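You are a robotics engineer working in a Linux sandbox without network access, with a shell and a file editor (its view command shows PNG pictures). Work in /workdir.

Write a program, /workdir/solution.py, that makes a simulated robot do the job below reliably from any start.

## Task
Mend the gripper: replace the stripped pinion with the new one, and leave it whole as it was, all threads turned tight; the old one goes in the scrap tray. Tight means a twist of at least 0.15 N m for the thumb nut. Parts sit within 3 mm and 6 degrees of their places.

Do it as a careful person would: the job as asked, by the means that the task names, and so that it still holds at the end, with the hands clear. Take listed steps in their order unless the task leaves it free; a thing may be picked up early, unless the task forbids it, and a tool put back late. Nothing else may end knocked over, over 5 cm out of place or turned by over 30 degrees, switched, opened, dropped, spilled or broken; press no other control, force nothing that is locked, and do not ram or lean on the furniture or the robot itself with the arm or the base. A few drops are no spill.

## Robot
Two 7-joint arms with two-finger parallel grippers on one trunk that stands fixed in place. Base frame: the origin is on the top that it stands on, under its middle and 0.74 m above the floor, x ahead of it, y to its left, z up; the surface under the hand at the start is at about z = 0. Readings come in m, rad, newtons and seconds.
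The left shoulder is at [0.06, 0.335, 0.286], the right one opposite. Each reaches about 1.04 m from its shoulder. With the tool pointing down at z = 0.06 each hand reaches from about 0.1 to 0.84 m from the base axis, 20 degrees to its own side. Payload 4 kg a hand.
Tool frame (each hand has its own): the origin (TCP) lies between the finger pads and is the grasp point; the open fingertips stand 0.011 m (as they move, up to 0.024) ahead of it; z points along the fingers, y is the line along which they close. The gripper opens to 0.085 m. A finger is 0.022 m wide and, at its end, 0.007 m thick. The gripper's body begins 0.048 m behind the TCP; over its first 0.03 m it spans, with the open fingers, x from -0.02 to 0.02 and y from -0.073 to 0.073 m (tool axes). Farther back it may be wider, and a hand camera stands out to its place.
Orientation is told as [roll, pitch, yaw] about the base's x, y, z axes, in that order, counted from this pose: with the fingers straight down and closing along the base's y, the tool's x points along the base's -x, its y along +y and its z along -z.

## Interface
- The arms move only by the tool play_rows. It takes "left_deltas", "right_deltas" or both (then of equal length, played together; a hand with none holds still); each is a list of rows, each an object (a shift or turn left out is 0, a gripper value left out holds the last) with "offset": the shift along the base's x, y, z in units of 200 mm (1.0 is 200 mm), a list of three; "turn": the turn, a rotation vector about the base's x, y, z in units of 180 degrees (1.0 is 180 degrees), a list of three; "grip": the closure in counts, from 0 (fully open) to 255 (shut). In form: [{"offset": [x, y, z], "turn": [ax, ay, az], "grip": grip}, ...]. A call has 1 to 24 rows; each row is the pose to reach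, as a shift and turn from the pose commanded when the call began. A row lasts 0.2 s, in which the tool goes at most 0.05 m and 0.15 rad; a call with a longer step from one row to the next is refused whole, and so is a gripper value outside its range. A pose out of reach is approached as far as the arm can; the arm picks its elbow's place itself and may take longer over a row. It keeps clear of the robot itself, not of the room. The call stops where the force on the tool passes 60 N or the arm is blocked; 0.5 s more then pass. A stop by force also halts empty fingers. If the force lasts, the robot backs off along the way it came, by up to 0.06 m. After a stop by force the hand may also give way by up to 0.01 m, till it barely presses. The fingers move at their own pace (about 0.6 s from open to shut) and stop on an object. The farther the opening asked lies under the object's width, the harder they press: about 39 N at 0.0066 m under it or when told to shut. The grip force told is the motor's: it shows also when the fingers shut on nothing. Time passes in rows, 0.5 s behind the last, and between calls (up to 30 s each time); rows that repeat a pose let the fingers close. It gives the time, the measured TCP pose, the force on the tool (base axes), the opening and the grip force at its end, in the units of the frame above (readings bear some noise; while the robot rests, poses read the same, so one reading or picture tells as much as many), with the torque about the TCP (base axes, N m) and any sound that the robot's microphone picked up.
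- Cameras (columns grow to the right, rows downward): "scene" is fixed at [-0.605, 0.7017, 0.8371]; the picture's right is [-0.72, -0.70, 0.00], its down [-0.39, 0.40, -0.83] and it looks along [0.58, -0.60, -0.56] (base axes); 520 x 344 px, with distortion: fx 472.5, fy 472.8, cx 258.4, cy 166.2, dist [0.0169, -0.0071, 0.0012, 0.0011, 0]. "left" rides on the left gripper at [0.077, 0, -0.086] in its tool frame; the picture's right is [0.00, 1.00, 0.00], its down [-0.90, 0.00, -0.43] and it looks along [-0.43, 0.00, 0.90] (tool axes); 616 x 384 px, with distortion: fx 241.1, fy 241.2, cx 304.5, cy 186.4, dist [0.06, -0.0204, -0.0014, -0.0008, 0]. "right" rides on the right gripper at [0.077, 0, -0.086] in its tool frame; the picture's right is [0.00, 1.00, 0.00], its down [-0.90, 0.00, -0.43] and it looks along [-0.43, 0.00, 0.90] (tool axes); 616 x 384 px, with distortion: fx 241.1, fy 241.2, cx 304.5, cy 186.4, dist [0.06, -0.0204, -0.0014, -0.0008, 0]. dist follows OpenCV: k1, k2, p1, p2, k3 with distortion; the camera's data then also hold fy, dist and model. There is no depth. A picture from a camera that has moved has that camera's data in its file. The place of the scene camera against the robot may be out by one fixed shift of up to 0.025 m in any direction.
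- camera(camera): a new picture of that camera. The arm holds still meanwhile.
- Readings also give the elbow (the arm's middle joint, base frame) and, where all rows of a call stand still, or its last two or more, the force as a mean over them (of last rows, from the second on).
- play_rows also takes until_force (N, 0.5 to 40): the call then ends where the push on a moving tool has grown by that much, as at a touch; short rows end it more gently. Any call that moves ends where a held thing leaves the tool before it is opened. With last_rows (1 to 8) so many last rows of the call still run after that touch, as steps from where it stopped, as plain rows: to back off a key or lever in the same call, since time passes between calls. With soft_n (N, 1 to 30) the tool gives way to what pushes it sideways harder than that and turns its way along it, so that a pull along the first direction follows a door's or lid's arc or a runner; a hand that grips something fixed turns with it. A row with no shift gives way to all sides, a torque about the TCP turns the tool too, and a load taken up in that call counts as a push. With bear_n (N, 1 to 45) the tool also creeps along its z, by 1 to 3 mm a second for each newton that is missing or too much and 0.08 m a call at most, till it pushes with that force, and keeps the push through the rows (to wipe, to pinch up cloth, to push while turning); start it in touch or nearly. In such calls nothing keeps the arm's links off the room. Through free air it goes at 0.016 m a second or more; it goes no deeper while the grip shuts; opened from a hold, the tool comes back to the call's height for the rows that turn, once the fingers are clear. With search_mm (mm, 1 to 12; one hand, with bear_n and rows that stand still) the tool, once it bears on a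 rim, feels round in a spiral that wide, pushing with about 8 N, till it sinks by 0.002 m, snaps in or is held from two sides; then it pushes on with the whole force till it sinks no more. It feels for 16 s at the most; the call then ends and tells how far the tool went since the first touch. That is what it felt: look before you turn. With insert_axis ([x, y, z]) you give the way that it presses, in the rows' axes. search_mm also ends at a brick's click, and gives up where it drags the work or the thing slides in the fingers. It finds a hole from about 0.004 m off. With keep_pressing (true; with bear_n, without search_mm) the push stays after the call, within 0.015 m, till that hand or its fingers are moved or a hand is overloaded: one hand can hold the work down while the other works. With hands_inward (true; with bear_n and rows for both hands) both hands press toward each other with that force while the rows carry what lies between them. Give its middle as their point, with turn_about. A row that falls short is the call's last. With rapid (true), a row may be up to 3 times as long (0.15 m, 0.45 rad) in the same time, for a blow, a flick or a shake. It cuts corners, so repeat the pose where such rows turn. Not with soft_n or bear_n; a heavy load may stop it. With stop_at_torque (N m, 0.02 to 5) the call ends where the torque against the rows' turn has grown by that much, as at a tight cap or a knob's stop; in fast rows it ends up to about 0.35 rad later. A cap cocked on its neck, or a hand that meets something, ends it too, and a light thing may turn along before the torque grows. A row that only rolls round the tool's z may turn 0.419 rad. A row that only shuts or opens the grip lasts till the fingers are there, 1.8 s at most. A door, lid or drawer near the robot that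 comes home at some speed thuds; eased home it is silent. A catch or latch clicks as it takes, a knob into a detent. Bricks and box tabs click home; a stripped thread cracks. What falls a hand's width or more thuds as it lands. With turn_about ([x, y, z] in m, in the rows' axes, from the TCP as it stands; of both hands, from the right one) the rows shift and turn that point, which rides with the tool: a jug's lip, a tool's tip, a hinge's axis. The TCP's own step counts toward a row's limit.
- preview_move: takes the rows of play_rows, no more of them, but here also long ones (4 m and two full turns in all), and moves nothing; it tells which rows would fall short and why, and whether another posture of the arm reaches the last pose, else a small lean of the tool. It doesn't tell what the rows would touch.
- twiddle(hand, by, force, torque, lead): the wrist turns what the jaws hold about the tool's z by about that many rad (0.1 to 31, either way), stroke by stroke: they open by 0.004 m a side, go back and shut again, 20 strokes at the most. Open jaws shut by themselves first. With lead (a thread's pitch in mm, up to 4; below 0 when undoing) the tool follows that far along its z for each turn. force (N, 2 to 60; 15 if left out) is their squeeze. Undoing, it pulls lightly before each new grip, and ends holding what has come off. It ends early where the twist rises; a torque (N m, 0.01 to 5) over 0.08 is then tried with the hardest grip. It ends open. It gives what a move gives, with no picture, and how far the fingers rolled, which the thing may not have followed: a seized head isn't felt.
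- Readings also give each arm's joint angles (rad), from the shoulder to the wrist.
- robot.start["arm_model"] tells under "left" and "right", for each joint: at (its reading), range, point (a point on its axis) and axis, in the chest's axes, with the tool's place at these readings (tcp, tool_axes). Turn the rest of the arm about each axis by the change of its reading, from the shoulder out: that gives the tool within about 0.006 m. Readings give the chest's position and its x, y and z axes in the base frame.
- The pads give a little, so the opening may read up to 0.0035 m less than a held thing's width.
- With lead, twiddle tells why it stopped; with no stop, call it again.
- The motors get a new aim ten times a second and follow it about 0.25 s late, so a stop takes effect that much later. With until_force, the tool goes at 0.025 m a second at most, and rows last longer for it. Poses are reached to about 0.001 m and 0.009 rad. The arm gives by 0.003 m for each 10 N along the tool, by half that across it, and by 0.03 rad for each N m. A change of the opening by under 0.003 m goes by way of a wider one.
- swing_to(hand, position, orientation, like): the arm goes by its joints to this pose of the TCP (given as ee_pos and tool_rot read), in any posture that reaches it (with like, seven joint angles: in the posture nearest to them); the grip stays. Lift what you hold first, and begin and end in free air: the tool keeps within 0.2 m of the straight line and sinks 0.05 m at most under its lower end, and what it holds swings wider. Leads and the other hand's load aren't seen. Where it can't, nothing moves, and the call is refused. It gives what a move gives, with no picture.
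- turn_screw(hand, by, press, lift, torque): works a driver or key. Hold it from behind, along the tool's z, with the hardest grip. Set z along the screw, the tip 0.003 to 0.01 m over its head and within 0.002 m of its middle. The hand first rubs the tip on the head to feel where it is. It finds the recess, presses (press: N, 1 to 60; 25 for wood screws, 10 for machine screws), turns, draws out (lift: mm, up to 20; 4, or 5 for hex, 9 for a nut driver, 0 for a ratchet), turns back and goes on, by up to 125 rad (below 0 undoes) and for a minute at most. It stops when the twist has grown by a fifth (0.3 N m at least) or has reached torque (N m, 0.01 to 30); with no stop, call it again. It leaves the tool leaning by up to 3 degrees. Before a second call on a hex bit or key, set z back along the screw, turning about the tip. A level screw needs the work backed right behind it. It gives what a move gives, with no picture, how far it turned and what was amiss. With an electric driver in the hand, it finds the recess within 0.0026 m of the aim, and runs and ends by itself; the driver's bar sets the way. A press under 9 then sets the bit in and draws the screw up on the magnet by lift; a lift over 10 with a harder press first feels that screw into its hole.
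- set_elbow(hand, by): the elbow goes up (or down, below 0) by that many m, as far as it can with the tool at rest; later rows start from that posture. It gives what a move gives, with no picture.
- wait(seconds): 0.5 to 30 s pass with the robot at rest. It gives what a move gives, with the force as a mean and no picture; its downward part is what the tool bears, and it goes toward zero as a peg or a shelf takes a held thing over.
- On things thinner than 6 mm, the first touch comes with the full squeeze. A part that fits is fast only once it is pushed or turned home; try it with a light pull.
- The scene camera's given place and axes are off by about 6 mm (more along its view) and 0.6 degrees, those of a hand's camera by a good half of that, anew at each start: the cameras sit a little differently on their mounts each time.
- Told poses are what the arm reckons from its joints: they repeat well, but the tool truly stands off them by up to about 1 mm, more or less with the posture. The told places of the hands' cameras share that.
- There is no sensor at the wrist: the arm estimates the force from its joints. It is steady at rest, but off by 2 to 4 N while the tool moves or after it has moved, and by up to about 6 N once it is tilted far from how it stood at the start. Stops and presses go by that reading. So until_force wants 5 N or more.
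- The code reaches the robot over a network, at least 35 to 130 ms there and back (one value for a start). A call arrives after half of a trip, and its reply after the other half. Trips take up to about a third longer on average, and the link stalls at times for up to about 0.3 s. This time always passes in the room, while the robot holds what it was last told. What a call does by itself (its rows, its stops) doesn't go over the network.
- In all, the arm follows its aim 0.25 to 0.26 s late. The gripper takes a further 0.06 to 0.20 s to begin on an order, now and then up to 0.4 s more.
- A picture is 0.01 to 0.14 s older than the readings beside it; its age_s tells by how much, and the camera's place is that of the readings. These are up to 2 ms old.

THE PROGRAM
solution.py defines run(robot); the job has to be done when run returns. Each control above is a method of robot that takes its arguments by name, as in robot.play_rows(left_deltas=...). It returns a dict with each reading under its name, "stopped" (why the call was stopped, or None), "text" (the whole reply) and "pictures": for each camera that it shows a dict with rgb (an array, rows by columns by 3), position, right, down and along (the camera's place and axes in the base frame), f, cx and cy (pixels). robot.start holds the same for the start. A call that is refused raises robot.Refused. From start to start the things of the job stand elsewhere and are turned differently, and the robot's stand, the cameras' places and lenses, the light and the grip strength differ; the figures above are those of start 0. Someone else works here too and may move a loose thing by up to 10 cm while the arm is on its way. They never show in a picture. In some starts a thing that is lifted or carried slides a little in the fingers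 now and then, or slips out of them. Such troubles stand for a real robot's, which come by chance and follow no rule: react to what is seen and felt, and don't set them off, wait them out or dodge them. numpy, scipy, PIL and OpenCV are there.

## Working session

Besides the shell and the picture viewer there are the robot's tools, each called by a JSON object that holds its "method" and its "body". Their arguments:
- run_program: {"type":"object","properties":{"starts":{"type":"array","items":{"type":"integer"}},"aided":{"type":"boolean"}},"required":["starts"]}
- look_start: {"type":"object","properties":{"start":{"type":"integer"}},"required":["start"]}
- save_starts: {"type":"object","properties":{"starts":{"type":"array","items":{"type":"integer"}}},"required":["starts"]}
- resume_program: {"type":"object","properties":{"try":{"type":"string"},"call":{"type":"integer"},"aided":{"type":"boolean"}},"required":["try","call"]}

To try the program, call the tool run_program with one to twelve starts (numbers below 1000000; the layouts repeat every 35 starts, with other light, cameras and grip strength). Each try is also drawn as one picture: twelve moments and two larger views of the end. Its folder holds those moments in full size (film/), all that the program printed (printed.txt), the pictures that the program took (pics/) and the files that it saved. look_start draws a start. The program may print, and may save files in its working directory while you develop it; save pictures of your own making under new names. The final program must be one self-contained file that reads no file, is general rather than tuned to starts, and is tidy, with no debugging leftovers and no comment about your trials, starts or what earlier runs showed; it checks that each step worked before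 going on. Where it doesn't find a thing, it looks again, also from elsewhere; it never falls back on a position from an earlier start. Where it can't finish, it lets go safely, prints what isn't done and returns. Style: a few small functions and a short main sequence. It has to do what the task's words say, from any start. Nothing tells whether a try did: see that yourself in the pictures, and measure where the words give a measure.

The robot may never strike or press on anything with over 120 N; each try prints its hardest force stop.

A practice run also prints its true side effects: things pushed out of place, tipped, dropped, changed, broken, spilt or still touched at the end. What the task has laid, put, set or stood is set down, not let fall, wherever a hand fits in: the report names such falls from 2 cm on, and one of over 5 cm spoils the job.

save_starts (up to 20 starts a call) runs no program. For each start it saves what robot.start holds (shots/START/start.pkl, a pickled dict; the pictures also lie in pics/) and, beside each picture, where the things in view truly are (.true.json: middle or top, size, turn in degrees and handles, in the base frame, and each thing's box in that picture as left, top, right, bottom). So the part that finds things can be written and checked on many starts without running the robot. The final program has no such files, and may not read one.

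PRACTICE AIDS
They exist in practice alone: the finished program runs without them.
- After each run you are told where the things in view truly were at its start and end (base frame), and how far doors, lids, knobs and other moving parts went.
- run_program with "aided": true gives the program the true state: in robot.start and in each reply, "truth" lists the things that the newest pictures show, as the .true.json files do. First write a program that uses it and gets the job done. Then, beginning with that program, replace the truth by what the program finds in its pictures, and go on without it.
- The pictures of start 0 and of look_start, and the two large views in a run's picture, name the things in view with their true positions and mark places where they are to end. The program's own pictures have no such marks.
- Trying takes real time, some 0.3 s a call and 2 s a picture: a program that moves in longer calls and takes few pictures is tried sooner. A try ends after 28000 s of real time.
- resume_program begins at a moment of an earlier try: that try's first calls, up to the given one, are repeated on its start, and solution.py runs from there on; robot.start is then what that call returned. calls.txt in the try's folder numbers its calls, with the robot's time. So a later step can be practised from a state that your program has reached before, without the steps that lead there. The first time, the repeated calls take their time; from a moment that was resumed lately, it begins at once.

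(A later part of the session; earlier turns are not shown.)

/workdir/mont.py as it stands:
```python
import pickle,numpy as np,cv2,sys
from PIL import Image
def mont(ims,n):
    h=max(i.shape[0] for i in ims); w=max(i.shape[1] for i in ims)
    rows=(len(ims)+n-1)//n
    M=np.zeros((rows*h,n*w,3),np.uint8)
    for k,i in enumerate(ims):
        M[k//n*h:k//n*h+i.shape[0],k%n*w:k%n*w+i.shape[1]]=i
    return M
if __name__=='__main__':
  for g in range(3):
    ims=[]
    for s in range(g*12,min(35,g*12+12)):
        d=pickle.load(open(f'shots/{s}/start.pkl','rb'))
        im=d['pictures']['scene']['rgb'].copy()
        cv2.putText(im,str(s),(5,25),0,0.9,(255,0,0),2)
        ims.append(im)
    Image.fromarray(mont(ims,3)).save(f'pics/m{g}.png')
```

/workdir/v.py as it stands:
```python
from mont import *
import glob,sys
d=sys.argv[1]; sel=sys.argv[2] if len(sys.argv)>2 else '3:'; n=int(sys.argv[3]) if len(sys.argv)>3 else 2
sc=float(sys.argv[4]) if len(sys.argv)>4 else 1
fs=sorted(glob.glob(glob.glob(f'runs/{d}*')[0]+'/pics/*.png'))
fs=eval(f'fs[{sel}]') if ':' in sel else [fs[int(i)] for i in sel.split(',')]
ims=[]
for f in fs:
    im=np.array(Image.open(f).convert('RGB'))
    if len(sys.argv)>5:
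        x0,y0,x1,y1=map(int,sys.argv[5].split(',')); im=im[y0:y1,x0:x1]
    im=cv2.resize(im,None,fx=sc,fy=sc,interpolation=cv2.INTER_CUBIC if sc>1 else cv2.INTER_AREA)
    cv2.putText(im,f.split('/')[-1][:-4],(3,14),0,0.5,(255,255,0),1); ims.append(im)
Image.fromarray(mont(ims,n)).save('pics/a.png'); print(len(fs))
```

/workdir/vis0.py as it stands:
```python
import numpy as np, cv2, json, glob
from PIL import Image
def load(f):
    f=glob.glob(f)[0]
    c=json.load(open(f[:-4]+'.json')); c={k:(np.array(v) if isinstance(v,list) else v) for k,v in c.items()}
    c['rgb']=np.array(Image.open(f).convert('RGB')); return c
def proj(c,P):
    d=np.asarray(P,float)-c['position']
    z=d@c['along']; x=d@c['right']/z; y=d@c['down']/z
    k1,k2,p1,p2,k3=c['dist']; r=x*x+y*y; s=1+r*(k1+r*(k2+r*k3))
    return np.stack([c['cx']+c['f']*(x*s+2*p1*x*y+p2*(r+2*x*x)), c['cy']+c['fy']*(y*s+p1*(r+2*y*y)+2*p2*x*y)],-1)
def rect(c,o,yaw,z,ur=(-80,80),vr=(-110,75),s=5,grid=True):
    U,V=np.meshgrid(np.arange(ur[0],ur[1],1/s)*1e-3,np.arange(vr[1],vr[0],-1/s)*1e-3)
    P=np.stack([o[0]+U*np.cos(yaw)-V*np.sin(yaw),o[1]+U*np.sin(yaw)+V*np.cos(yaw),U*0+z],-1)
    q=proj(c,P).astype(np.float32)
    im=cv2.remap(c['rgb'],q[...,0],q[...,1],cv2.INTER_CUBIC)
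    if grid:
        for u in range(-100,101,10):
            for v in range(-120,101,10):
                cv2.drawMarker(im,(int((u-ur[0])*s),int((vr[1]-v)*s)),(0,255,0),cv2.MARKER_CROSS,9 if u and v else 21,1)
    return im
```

View /workdir/pics/b.png

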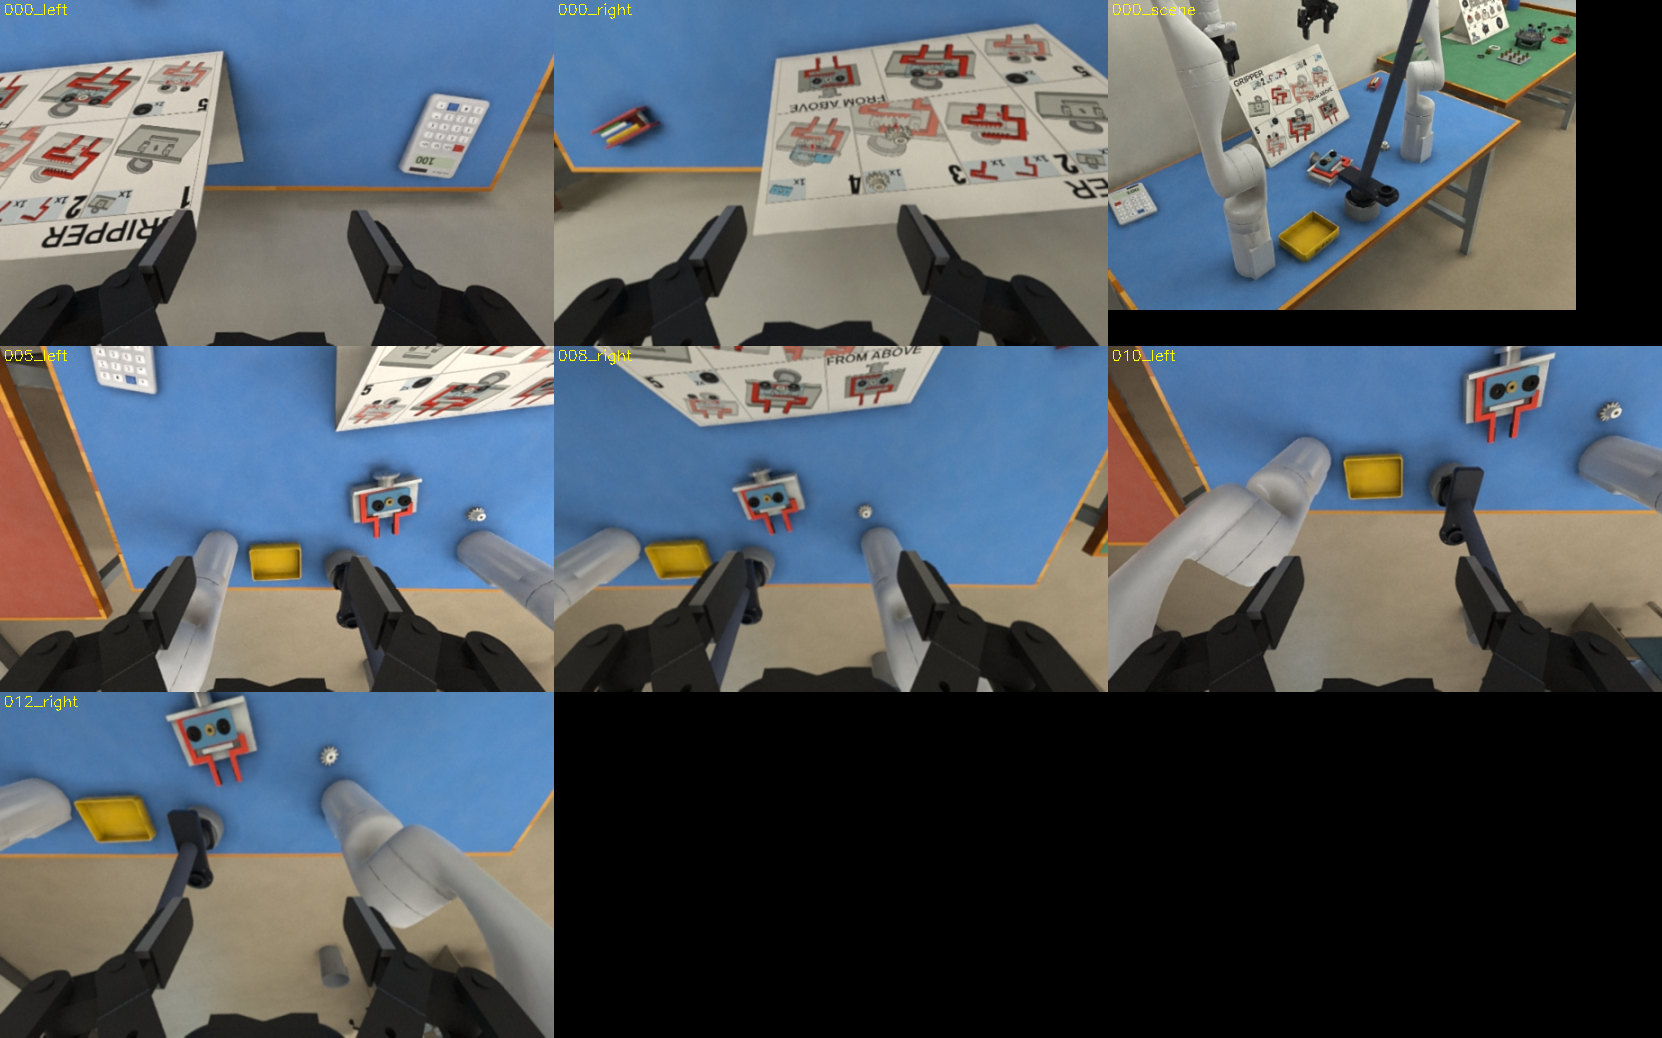

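View /workdir/pics/a.png

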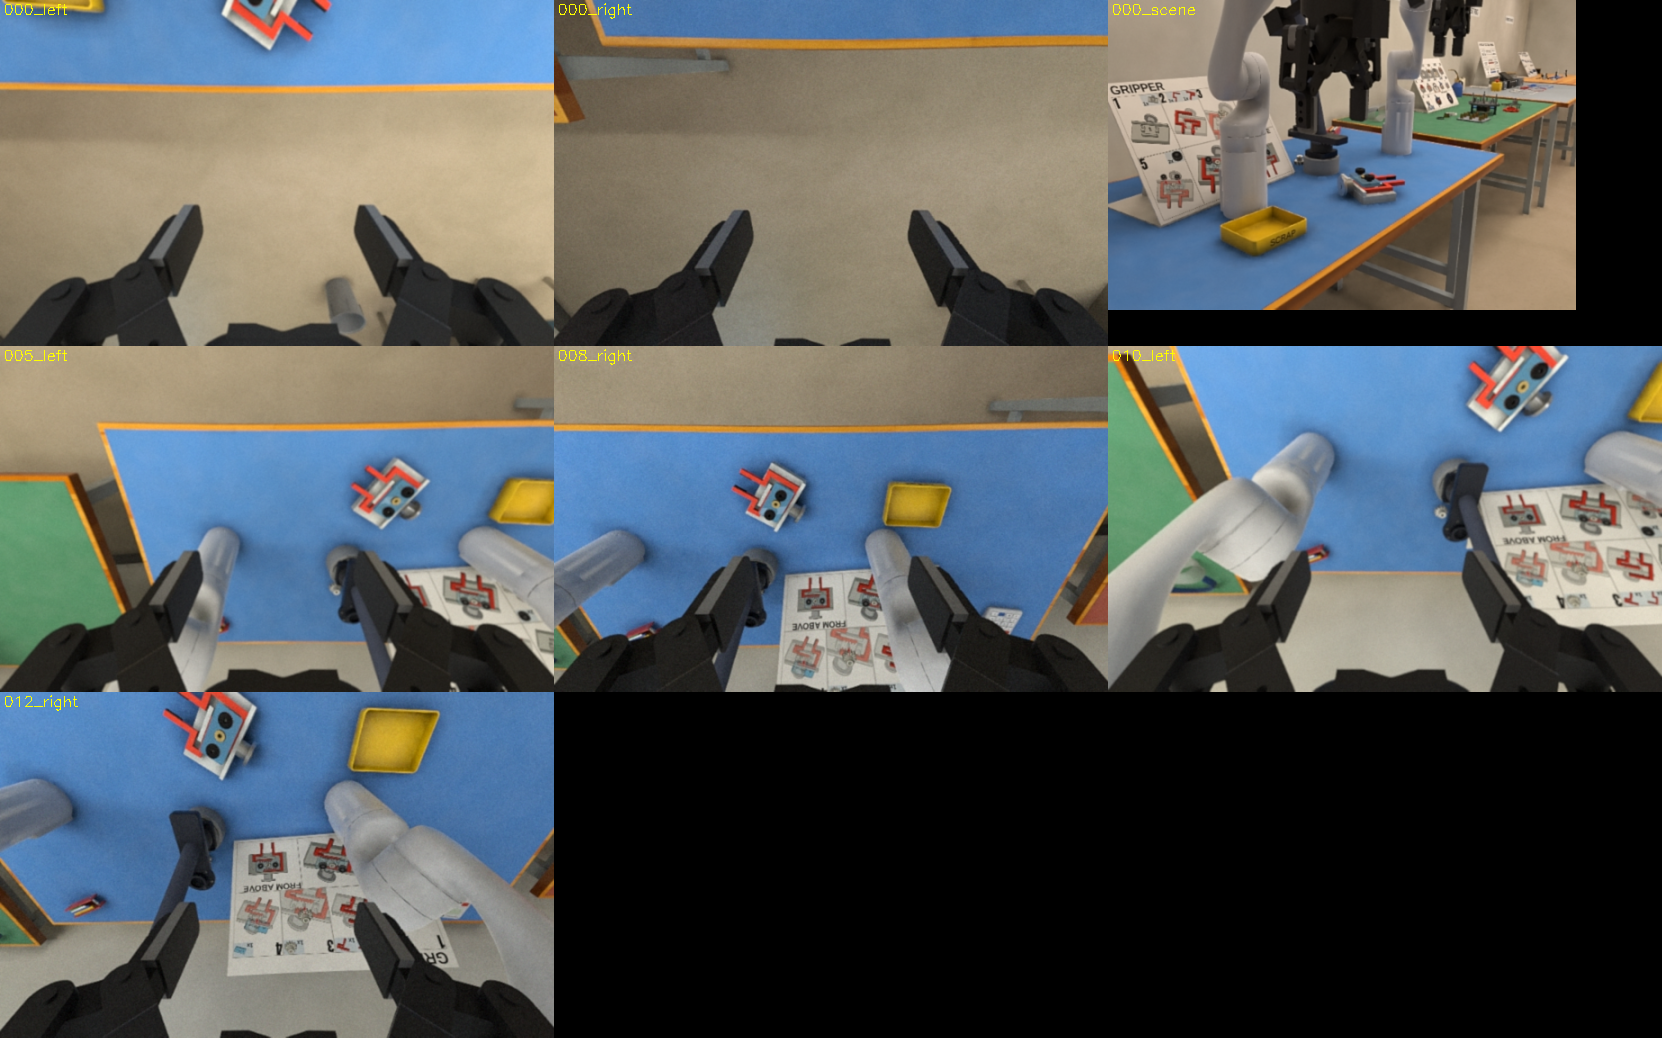

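```bash
cd /workdir && cat > sv.py <<'E'
from mont import *
import glob,sys
ims=[]
for s in sys.argv[1:]:
    d=(glob.glob(f'runs/016_start{s}')+glob.glob(f'runs/017_start{s}'))[0]
    fs=sorted(glob.glob(d+'/pics/*.png'))[3:]
    for f in fs:
        im=np.array(Image.open(f).convert('RGB'))
        im=cv2.resize(im,(400,250),interpolation=cv2.INTER_AREA)
        cv2.putText(im,s+' '+f.split('/')[-1][:-4],(3,14),0,0.5,(255,255,0),1); ims.append(im)
Image.fromarray(mont(ims,5)).save('pics/a.png')
E
python3 sv.py 2 7 9 11 17 21 && cp pics/a.png pics/b.png && python3 sv.py 23 25 27 28 30 31
```

```text
(no output)
```

View /workdir/pics/b.png

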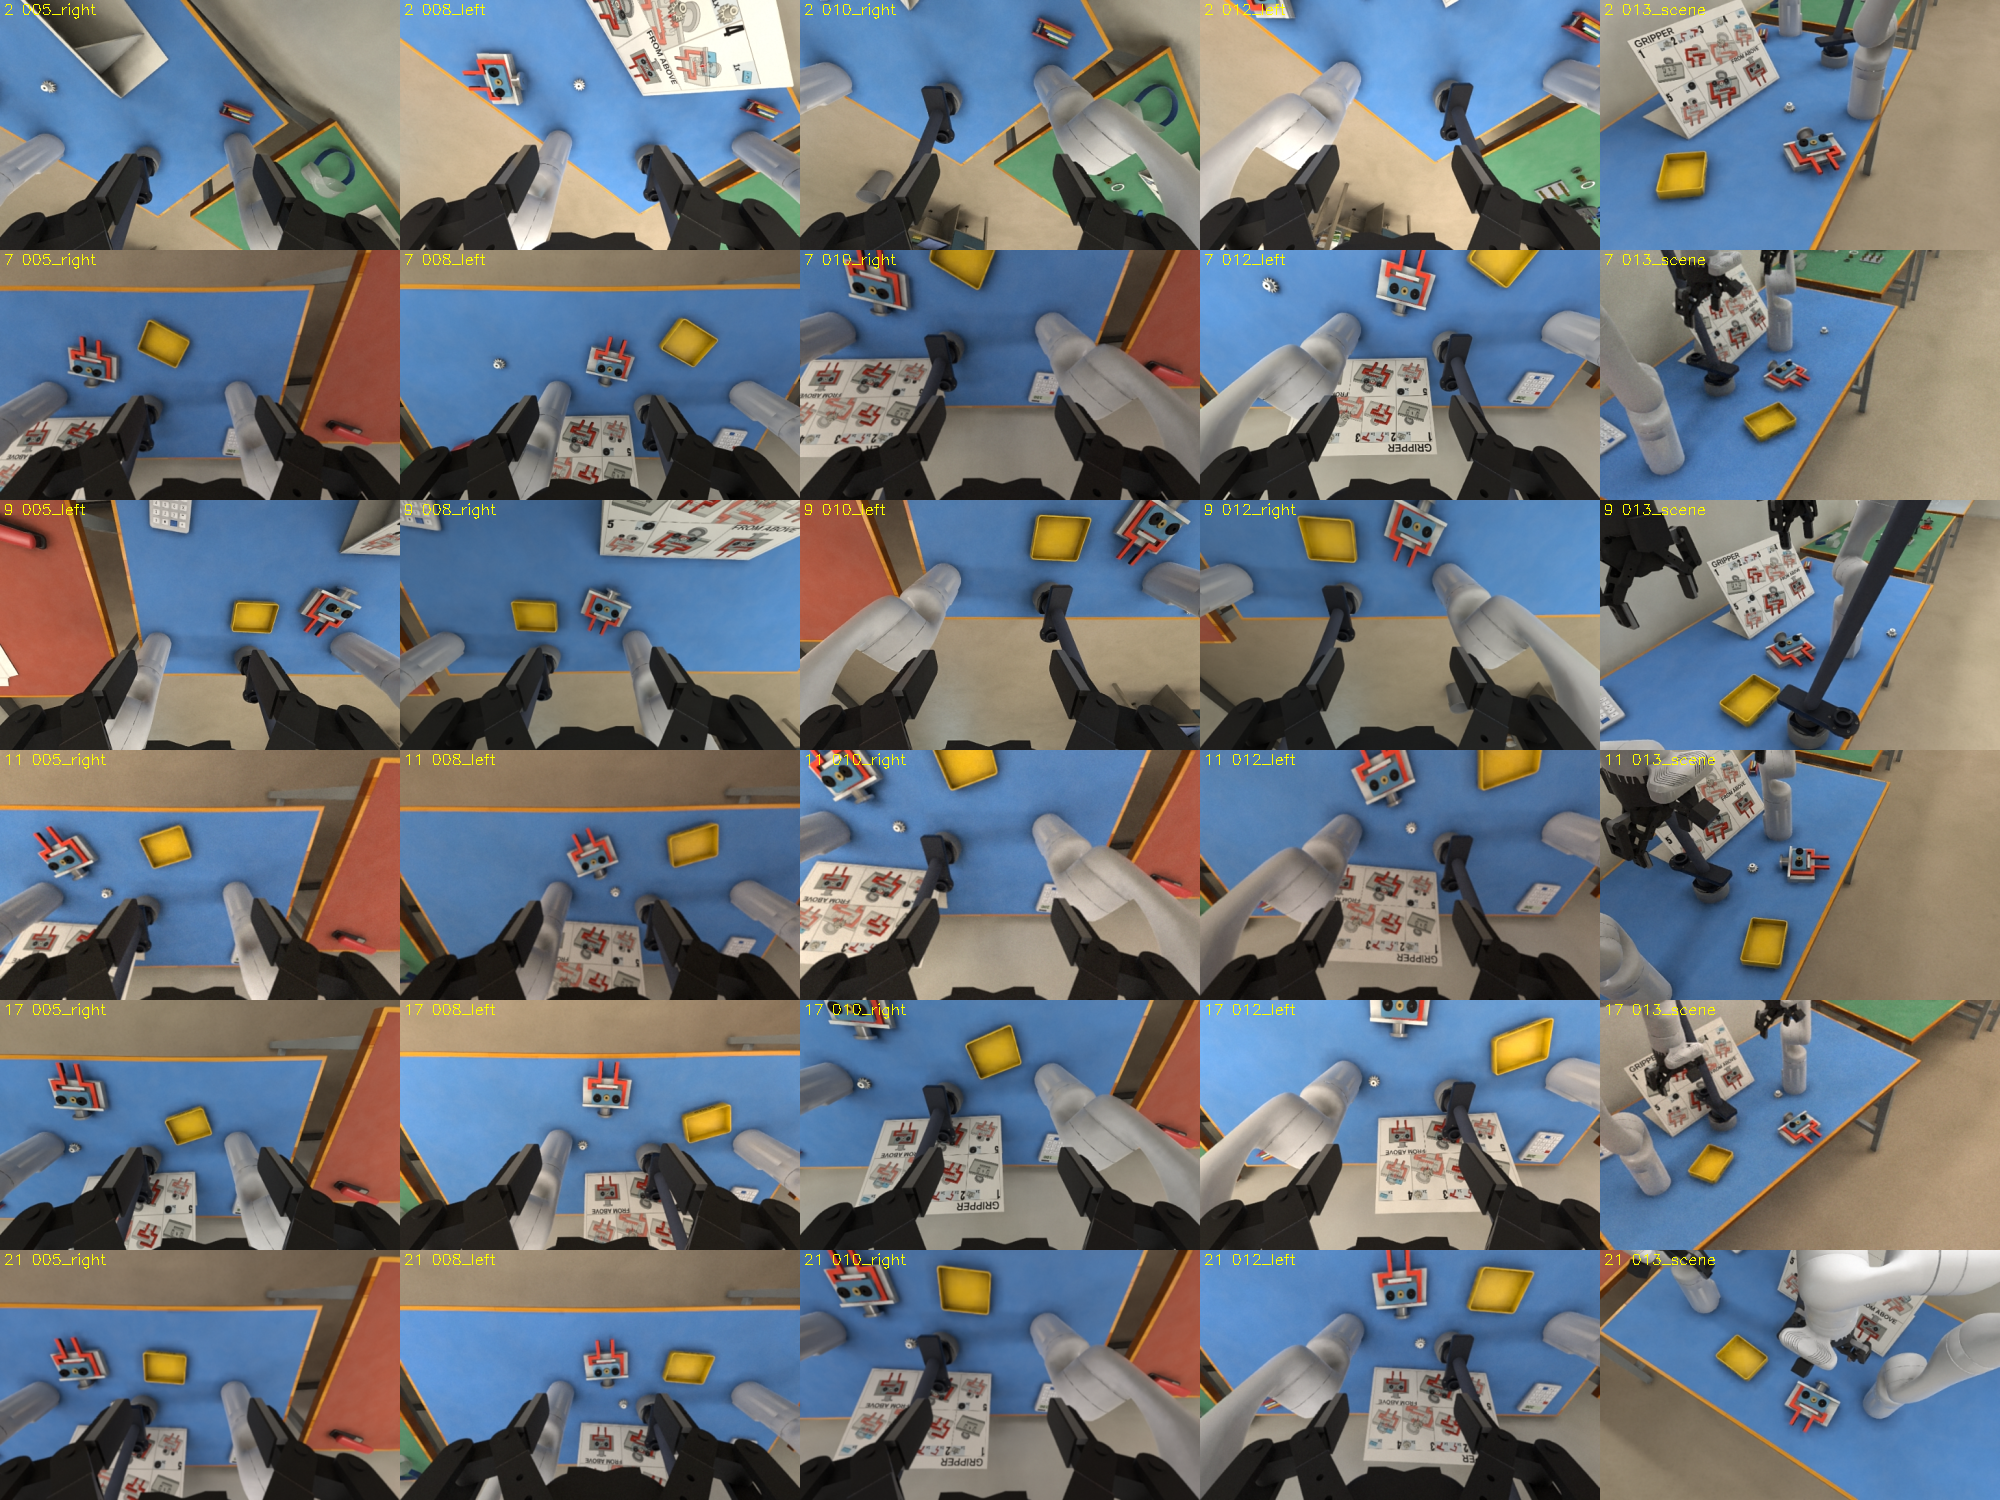

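View /workdir/pics/a.png

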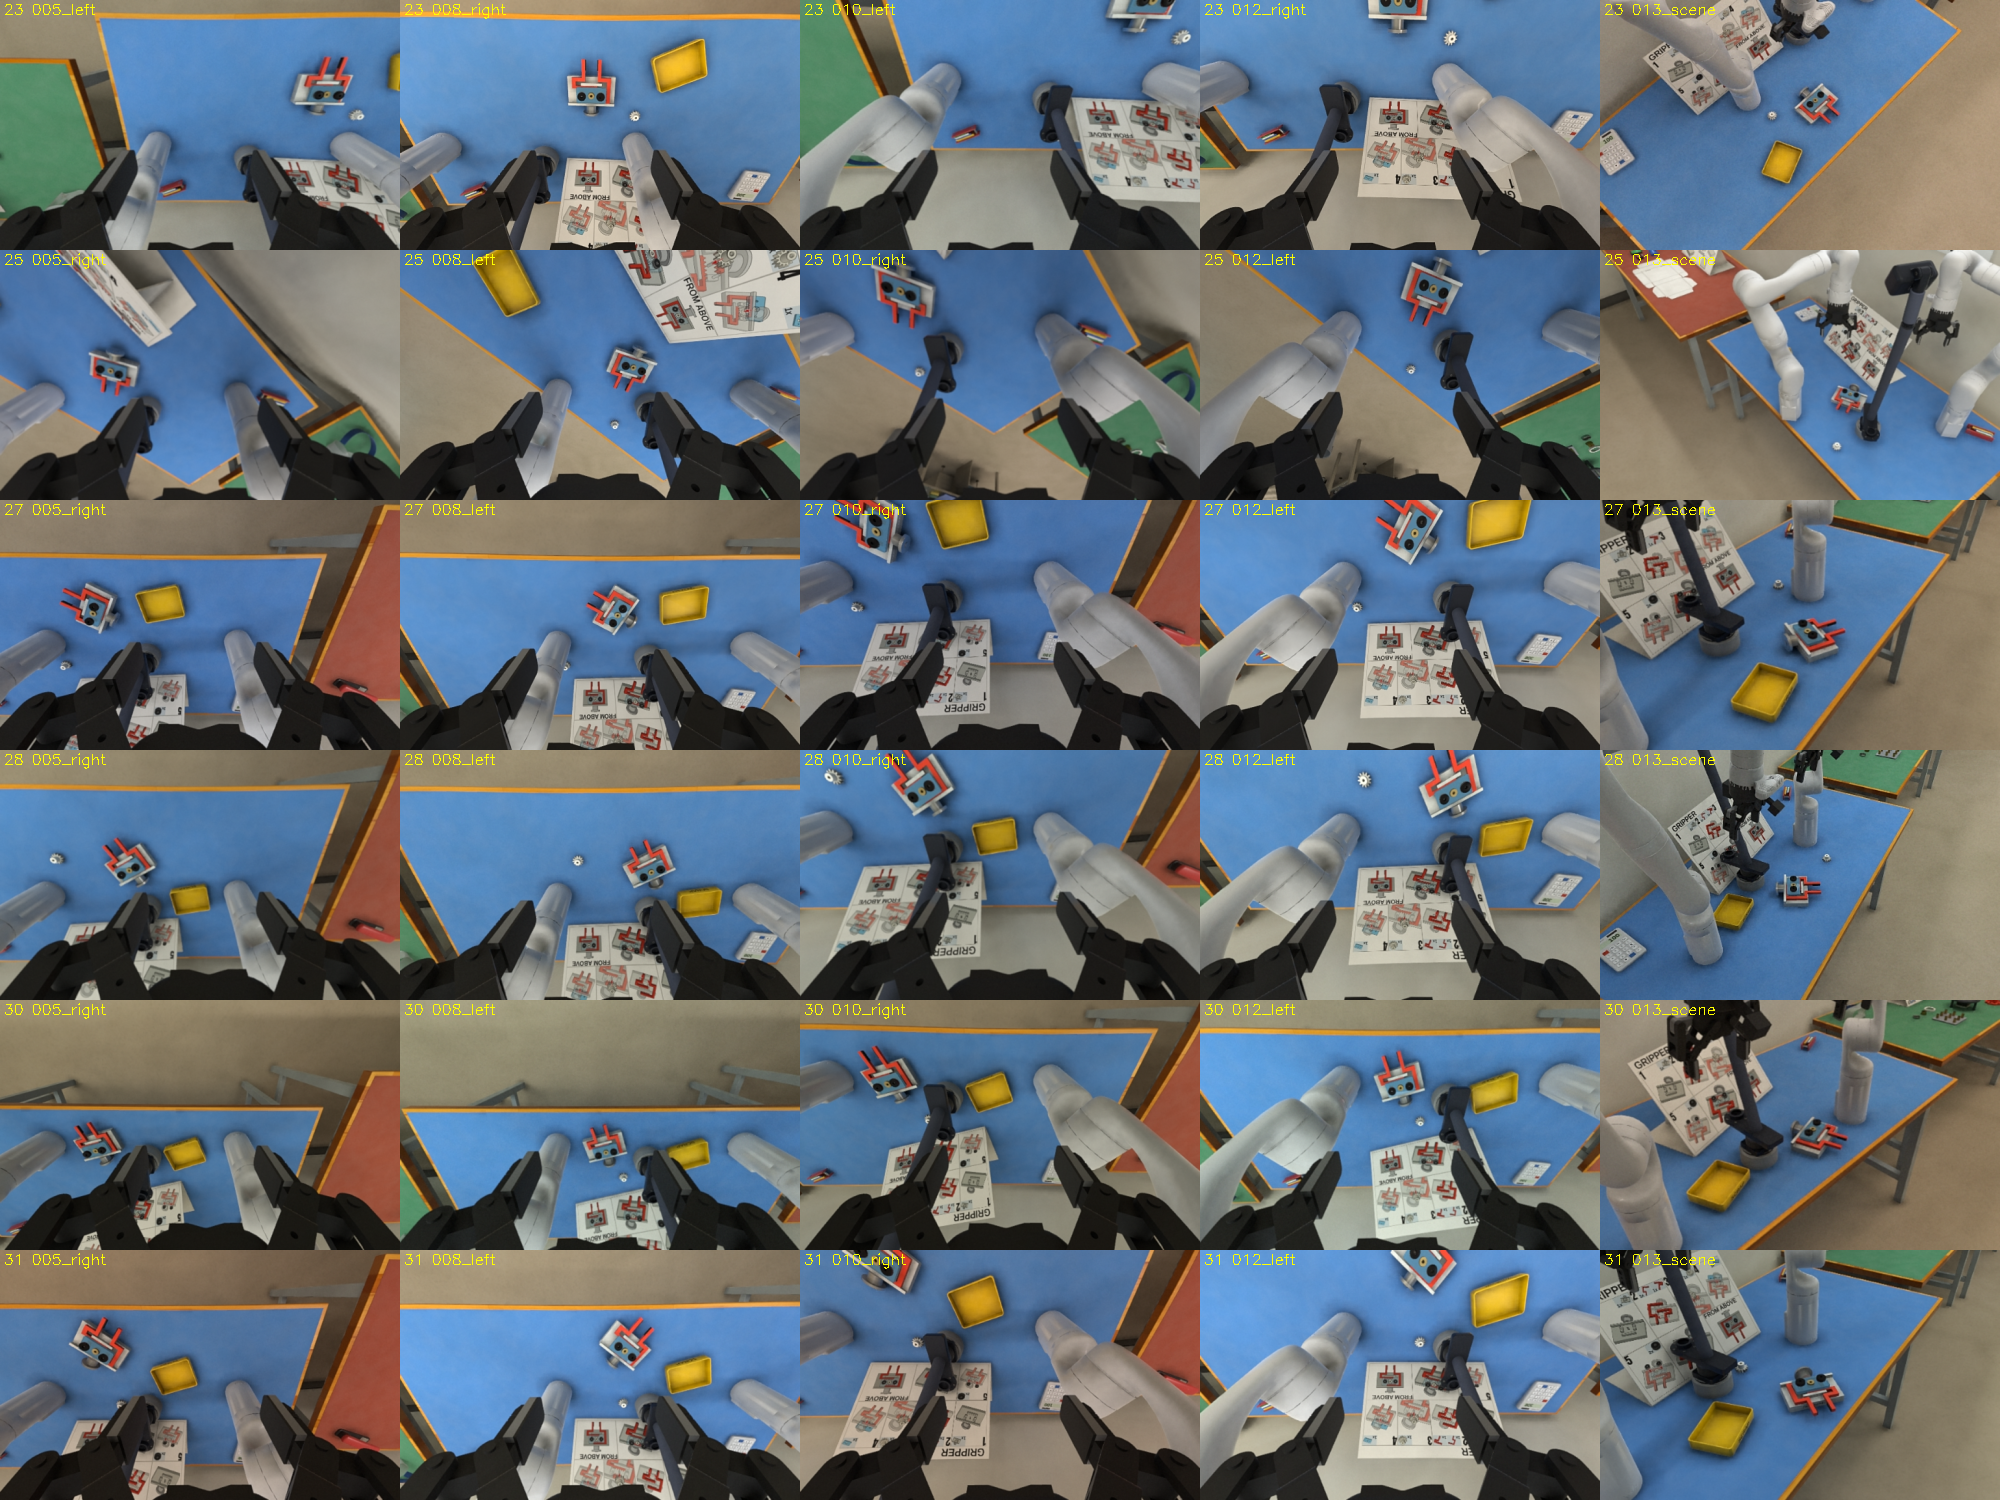

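```bash
cd /workdir && for r in 005 006; do echo == $r; cut -c1-420 runs/${r}_start3/printed.txt | head -24; done; cat e3.py | head -40
```

```text
== 005
45 0.0704 0.2
75 0.0603 0.0
105 0.0504 0.0
135 0.0405 0.1
165 0.0304 0.1
195 0.0204 0.1
225 0.0104 0.1
255 0.0 29.1
 t 18.7 pos [0.3517, 0.3172, 0.1] rot [0.002, 0.0, 1.119] F [0.0, -0.5, 0.9] M [0.11, 0.01, -0.01] w 0.036 gf 0.0 stop None
 t 20.6 pos [0.3518, 0.3162, 0.0699] rot [0.0, 0.002, 1.117] F [0.3, -1.4, 0.3] M [0.26, 0.01, 0.1] w 0.036 gf 0.1 stop None
time: 20.6
left_ee_pos: [0.3518, 0.3162, 0.0699]
left_tool_rot: [0.0, 0.002, 1.117]
left_contact_force: [0.3, -1.4, 0.3]
left_moment: [0.26, 0.01, 0.1]
left_gripper_width: 0.036
left_grip_force: 0.1
left_joint angles: [0.956, 0.902, 1.461, 2.358, -1.122, 1.049, -3.016]
left_elbow: [0.261, 0.0629, 0.5419]
right_ee_pos: [0.3721, 0.054, 0.284]
right_tool_rot: [0.003, 0.004, -0.004]
right_contact_force: [-0.1, 0.6, -0.8]
right_moment: [0.0, -0.05, 0.1]
right_gripper_width: 0.0853
== 006
 t 148.2 pos [0.3481, 0.3163, 0.0757] rot [0.0, 0.005, 0.761] F [0.2, -0.4, -0.2] M [0.16, 0.09, -0.02] w 0.0356 gf 0.0 stop None
{'stopped': None, 'time': 148.2, 'fingers rolled': -12.566, 'strokes': 5}
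[([0.374, 0.365, 0.047], -117.0), ([0.349, 0.317, 0.051], -138.0)]
 t 215.3 pos [0.3477, 0.3173, 0.0783] rot [-0.004, -0.007, 0.755] F [1.3, -1.0, 1.8] M [0.27, 0.13, 0.07] w 0.0356 gf 0.0 stop None
{'stopped': None, 'time': 215.3, 'fingers rolled': -12.566, 'strokes': 5}
[([0.373, 0.365, 0.047], -117.0), ([0.348, 0.317, 0.053], -139.0)]
 t 234.0 pos [0.3474, 0.3164, 0.0831] rot [-0.002, -0.007, 0.755] F [-1.3, 1.2, -0.5] M [-0.11, -0.2, 0.04] w 0.0239 gf 38.7 stop it has come off its thread and is still held
{'stopped': 'it has come off its thread and is still held', 'time': 234.0, 'fingers rolled': -3.142, 'strokes': 2}
[([0.373, 0.365, 0.047], -117.0), ([0.349, 0.317, 0.058], 41.0)]
.8, -0.3, -0.1]
right_moment: [0.05, -0.11, -0.02]
right_gripper_width: 0.0853
right_grip_force: 0.1
right_joint angles: [0.887, 0.463, 0.007, 1.328, -0.009, 1.349, 2.258]
right_elbow: [0.183, -0.1881, 0.662]
chest position: [-0.0002, -0.0, 0.2857]
chest axes: [[1.0, 0.0, 0.0], [0.0, 1.0, 0.0], [0.0, 0.0, 1.0]]
fingers rolled: -3.142
strokes: 2
stopped: it has come off its thread and is still held
def G(w): return int(round(255*(1-w/0.085)))
def extra(r):
    return {k: v for k, v in r.items() if not k.startswith(('left_', 'right_', 'chest')) and k not in ('text', 'truth', 'pictures')}
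def run(robot):
    a = Arm(robot, 'left')
    for i in range(5):
        a.last = robot.twiddle(hand='left', by=-31, force=20, lead=-1.0); a.show(); print(extra(a.last))
        w = a.get('gripper_width')
        r = robot.camera(camera='left'); print([(t['centre'], t['yaw']) for t in truth(r, 'thumb nut')])
        if w < 0.028: break
    print(a.last['text'][-400:])
```

```bash
cd /workdir && ls runs/004_start3/pics/*.png runs/007_start3/pics/*.png runs/010_start3/pics/*.png runs/011_start3/pics/*.png runs/012_start3/pics/*.png runs/013_start3/pics/*.png | sed 's#runs/##; s#_start3/pics##' | tr '\n' ' '; python3 v.py 011 3: 3 1
```

```text
004/000_left.png 004/000_right.png 004/000_scene.png 004/002_left.png 004/004_left.png 004/007_left.png 004/009_left.png 004/012_left.png 004/016_left.png 004/018_left.png 007/000_left.png 007/000_right.png 007/000_scene.png 007/002_left.png 007/012_left.png 007/037_left.png 007/041_left.png 007/048_left.png 007/049_left.png 007/058_left.png 007/079_left.png 007/083_left.png 007/089_left.png 007/092_left.png 010/094_left.png 010/110_left.png 010/114_left.png 010/120_left.png 010/124_left.png 010/126_left.png 010/129_left.png 010/133_left.png 010/140_left.png 010/143_left.png 010/146_left.png 010/148_left.png 011/094_left.png 011/102_left.png 011/105_left.png 011/111_left.png 011/115_left.png 011/120_left.png 011/127_left.png 011/132_right.png 011/134_right.png 011/137_right.png 011/139_right.png 011/142_right.png 011/145_right.png 011/147_right.png 012/143_right.png 012/156_left.png 012/161_left.png 012/164_left.png 012/167_left.png 012/174_left.png 012/176_left.png 012/182_left.png 012/189_left.png 012/191_left.png 012/194_left.png 013/195_left.png 013/198_left.png 013/201_left.png 013/204_left.png 013/207_left.png 013/209_left.png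 013/211_left.png 11
```

View /workdir/pics/a.png

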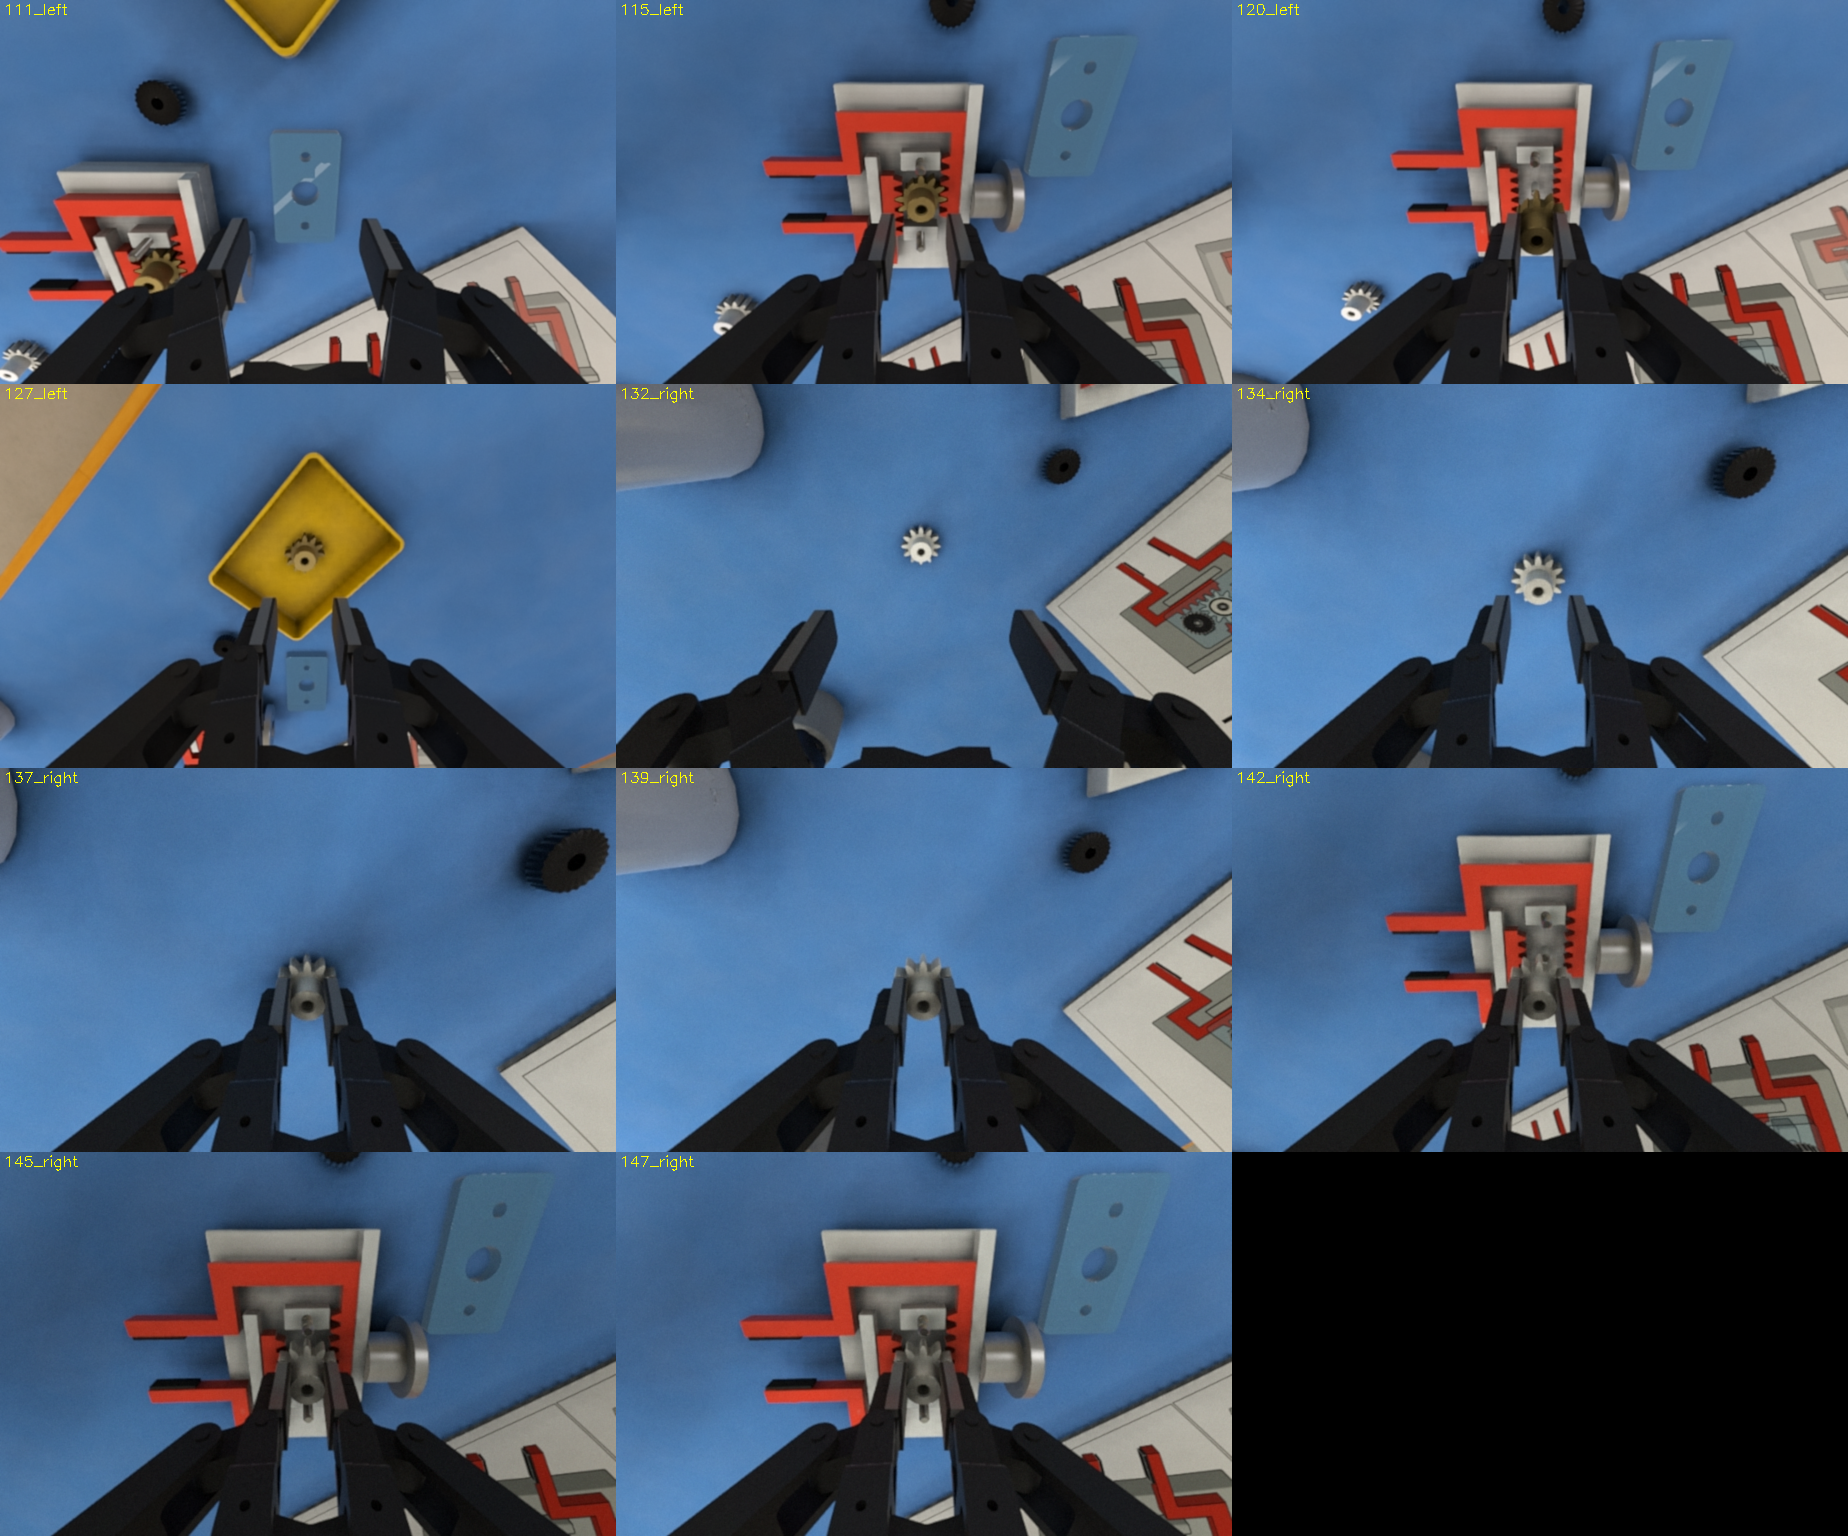

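```bash
cd /workdir && cat > t.py <<'E'
from vis0 import *; from mont import mont
ims=[]
for f,box in [('runs/011_start3/pics/132_right.png',(150,210,250,340)),('runs/011_start3/pics/132_right.png',(370,210,470,340)),('runs/011_start3/pics/134_right.png',(230,195,330,325)),('runs/011_start3/pics/134_right.png',(300,195,400,325))]:
    c=load(f); x0,y0,x1,y1=box
    im=(255*(c['rgb'][y0:y1,x0:x1]/255.)**0.6).astype(np.uint8)
    ims.append(cv2.resize(im,None,fx=4.5,fy=4.5,interpolation=cv2.INTER_CUBIC))
Image.fromarray(mont(ims,4)).save('pics/a.png')
print({k:v for k,v in c.items() if k!='rgb'})
E
python3 t.py; grep -n "" runs/011_start3/calls.txt | sed -n 130,140p | cut -c1-200
```

```text
{'position': array([0.2119, 0.2739, 0.1515]), 'right': array([ 9.782e-01, -2.077e-01,  2.000e-04]), 'down': array([-0.1877, -0.8837,  0.4288]), 'along': array([-0.0889, -0.4194, -0.9035]), 'f': 241.1, 'cx': 304.5, 'cy': 186.4, 'fy': 241.2, 'dist': array([ 0.06  , -0.0204, -0.0014, -0.0008,  0.    ]), 'model': 'radial', 'age_s': 0.017}
```

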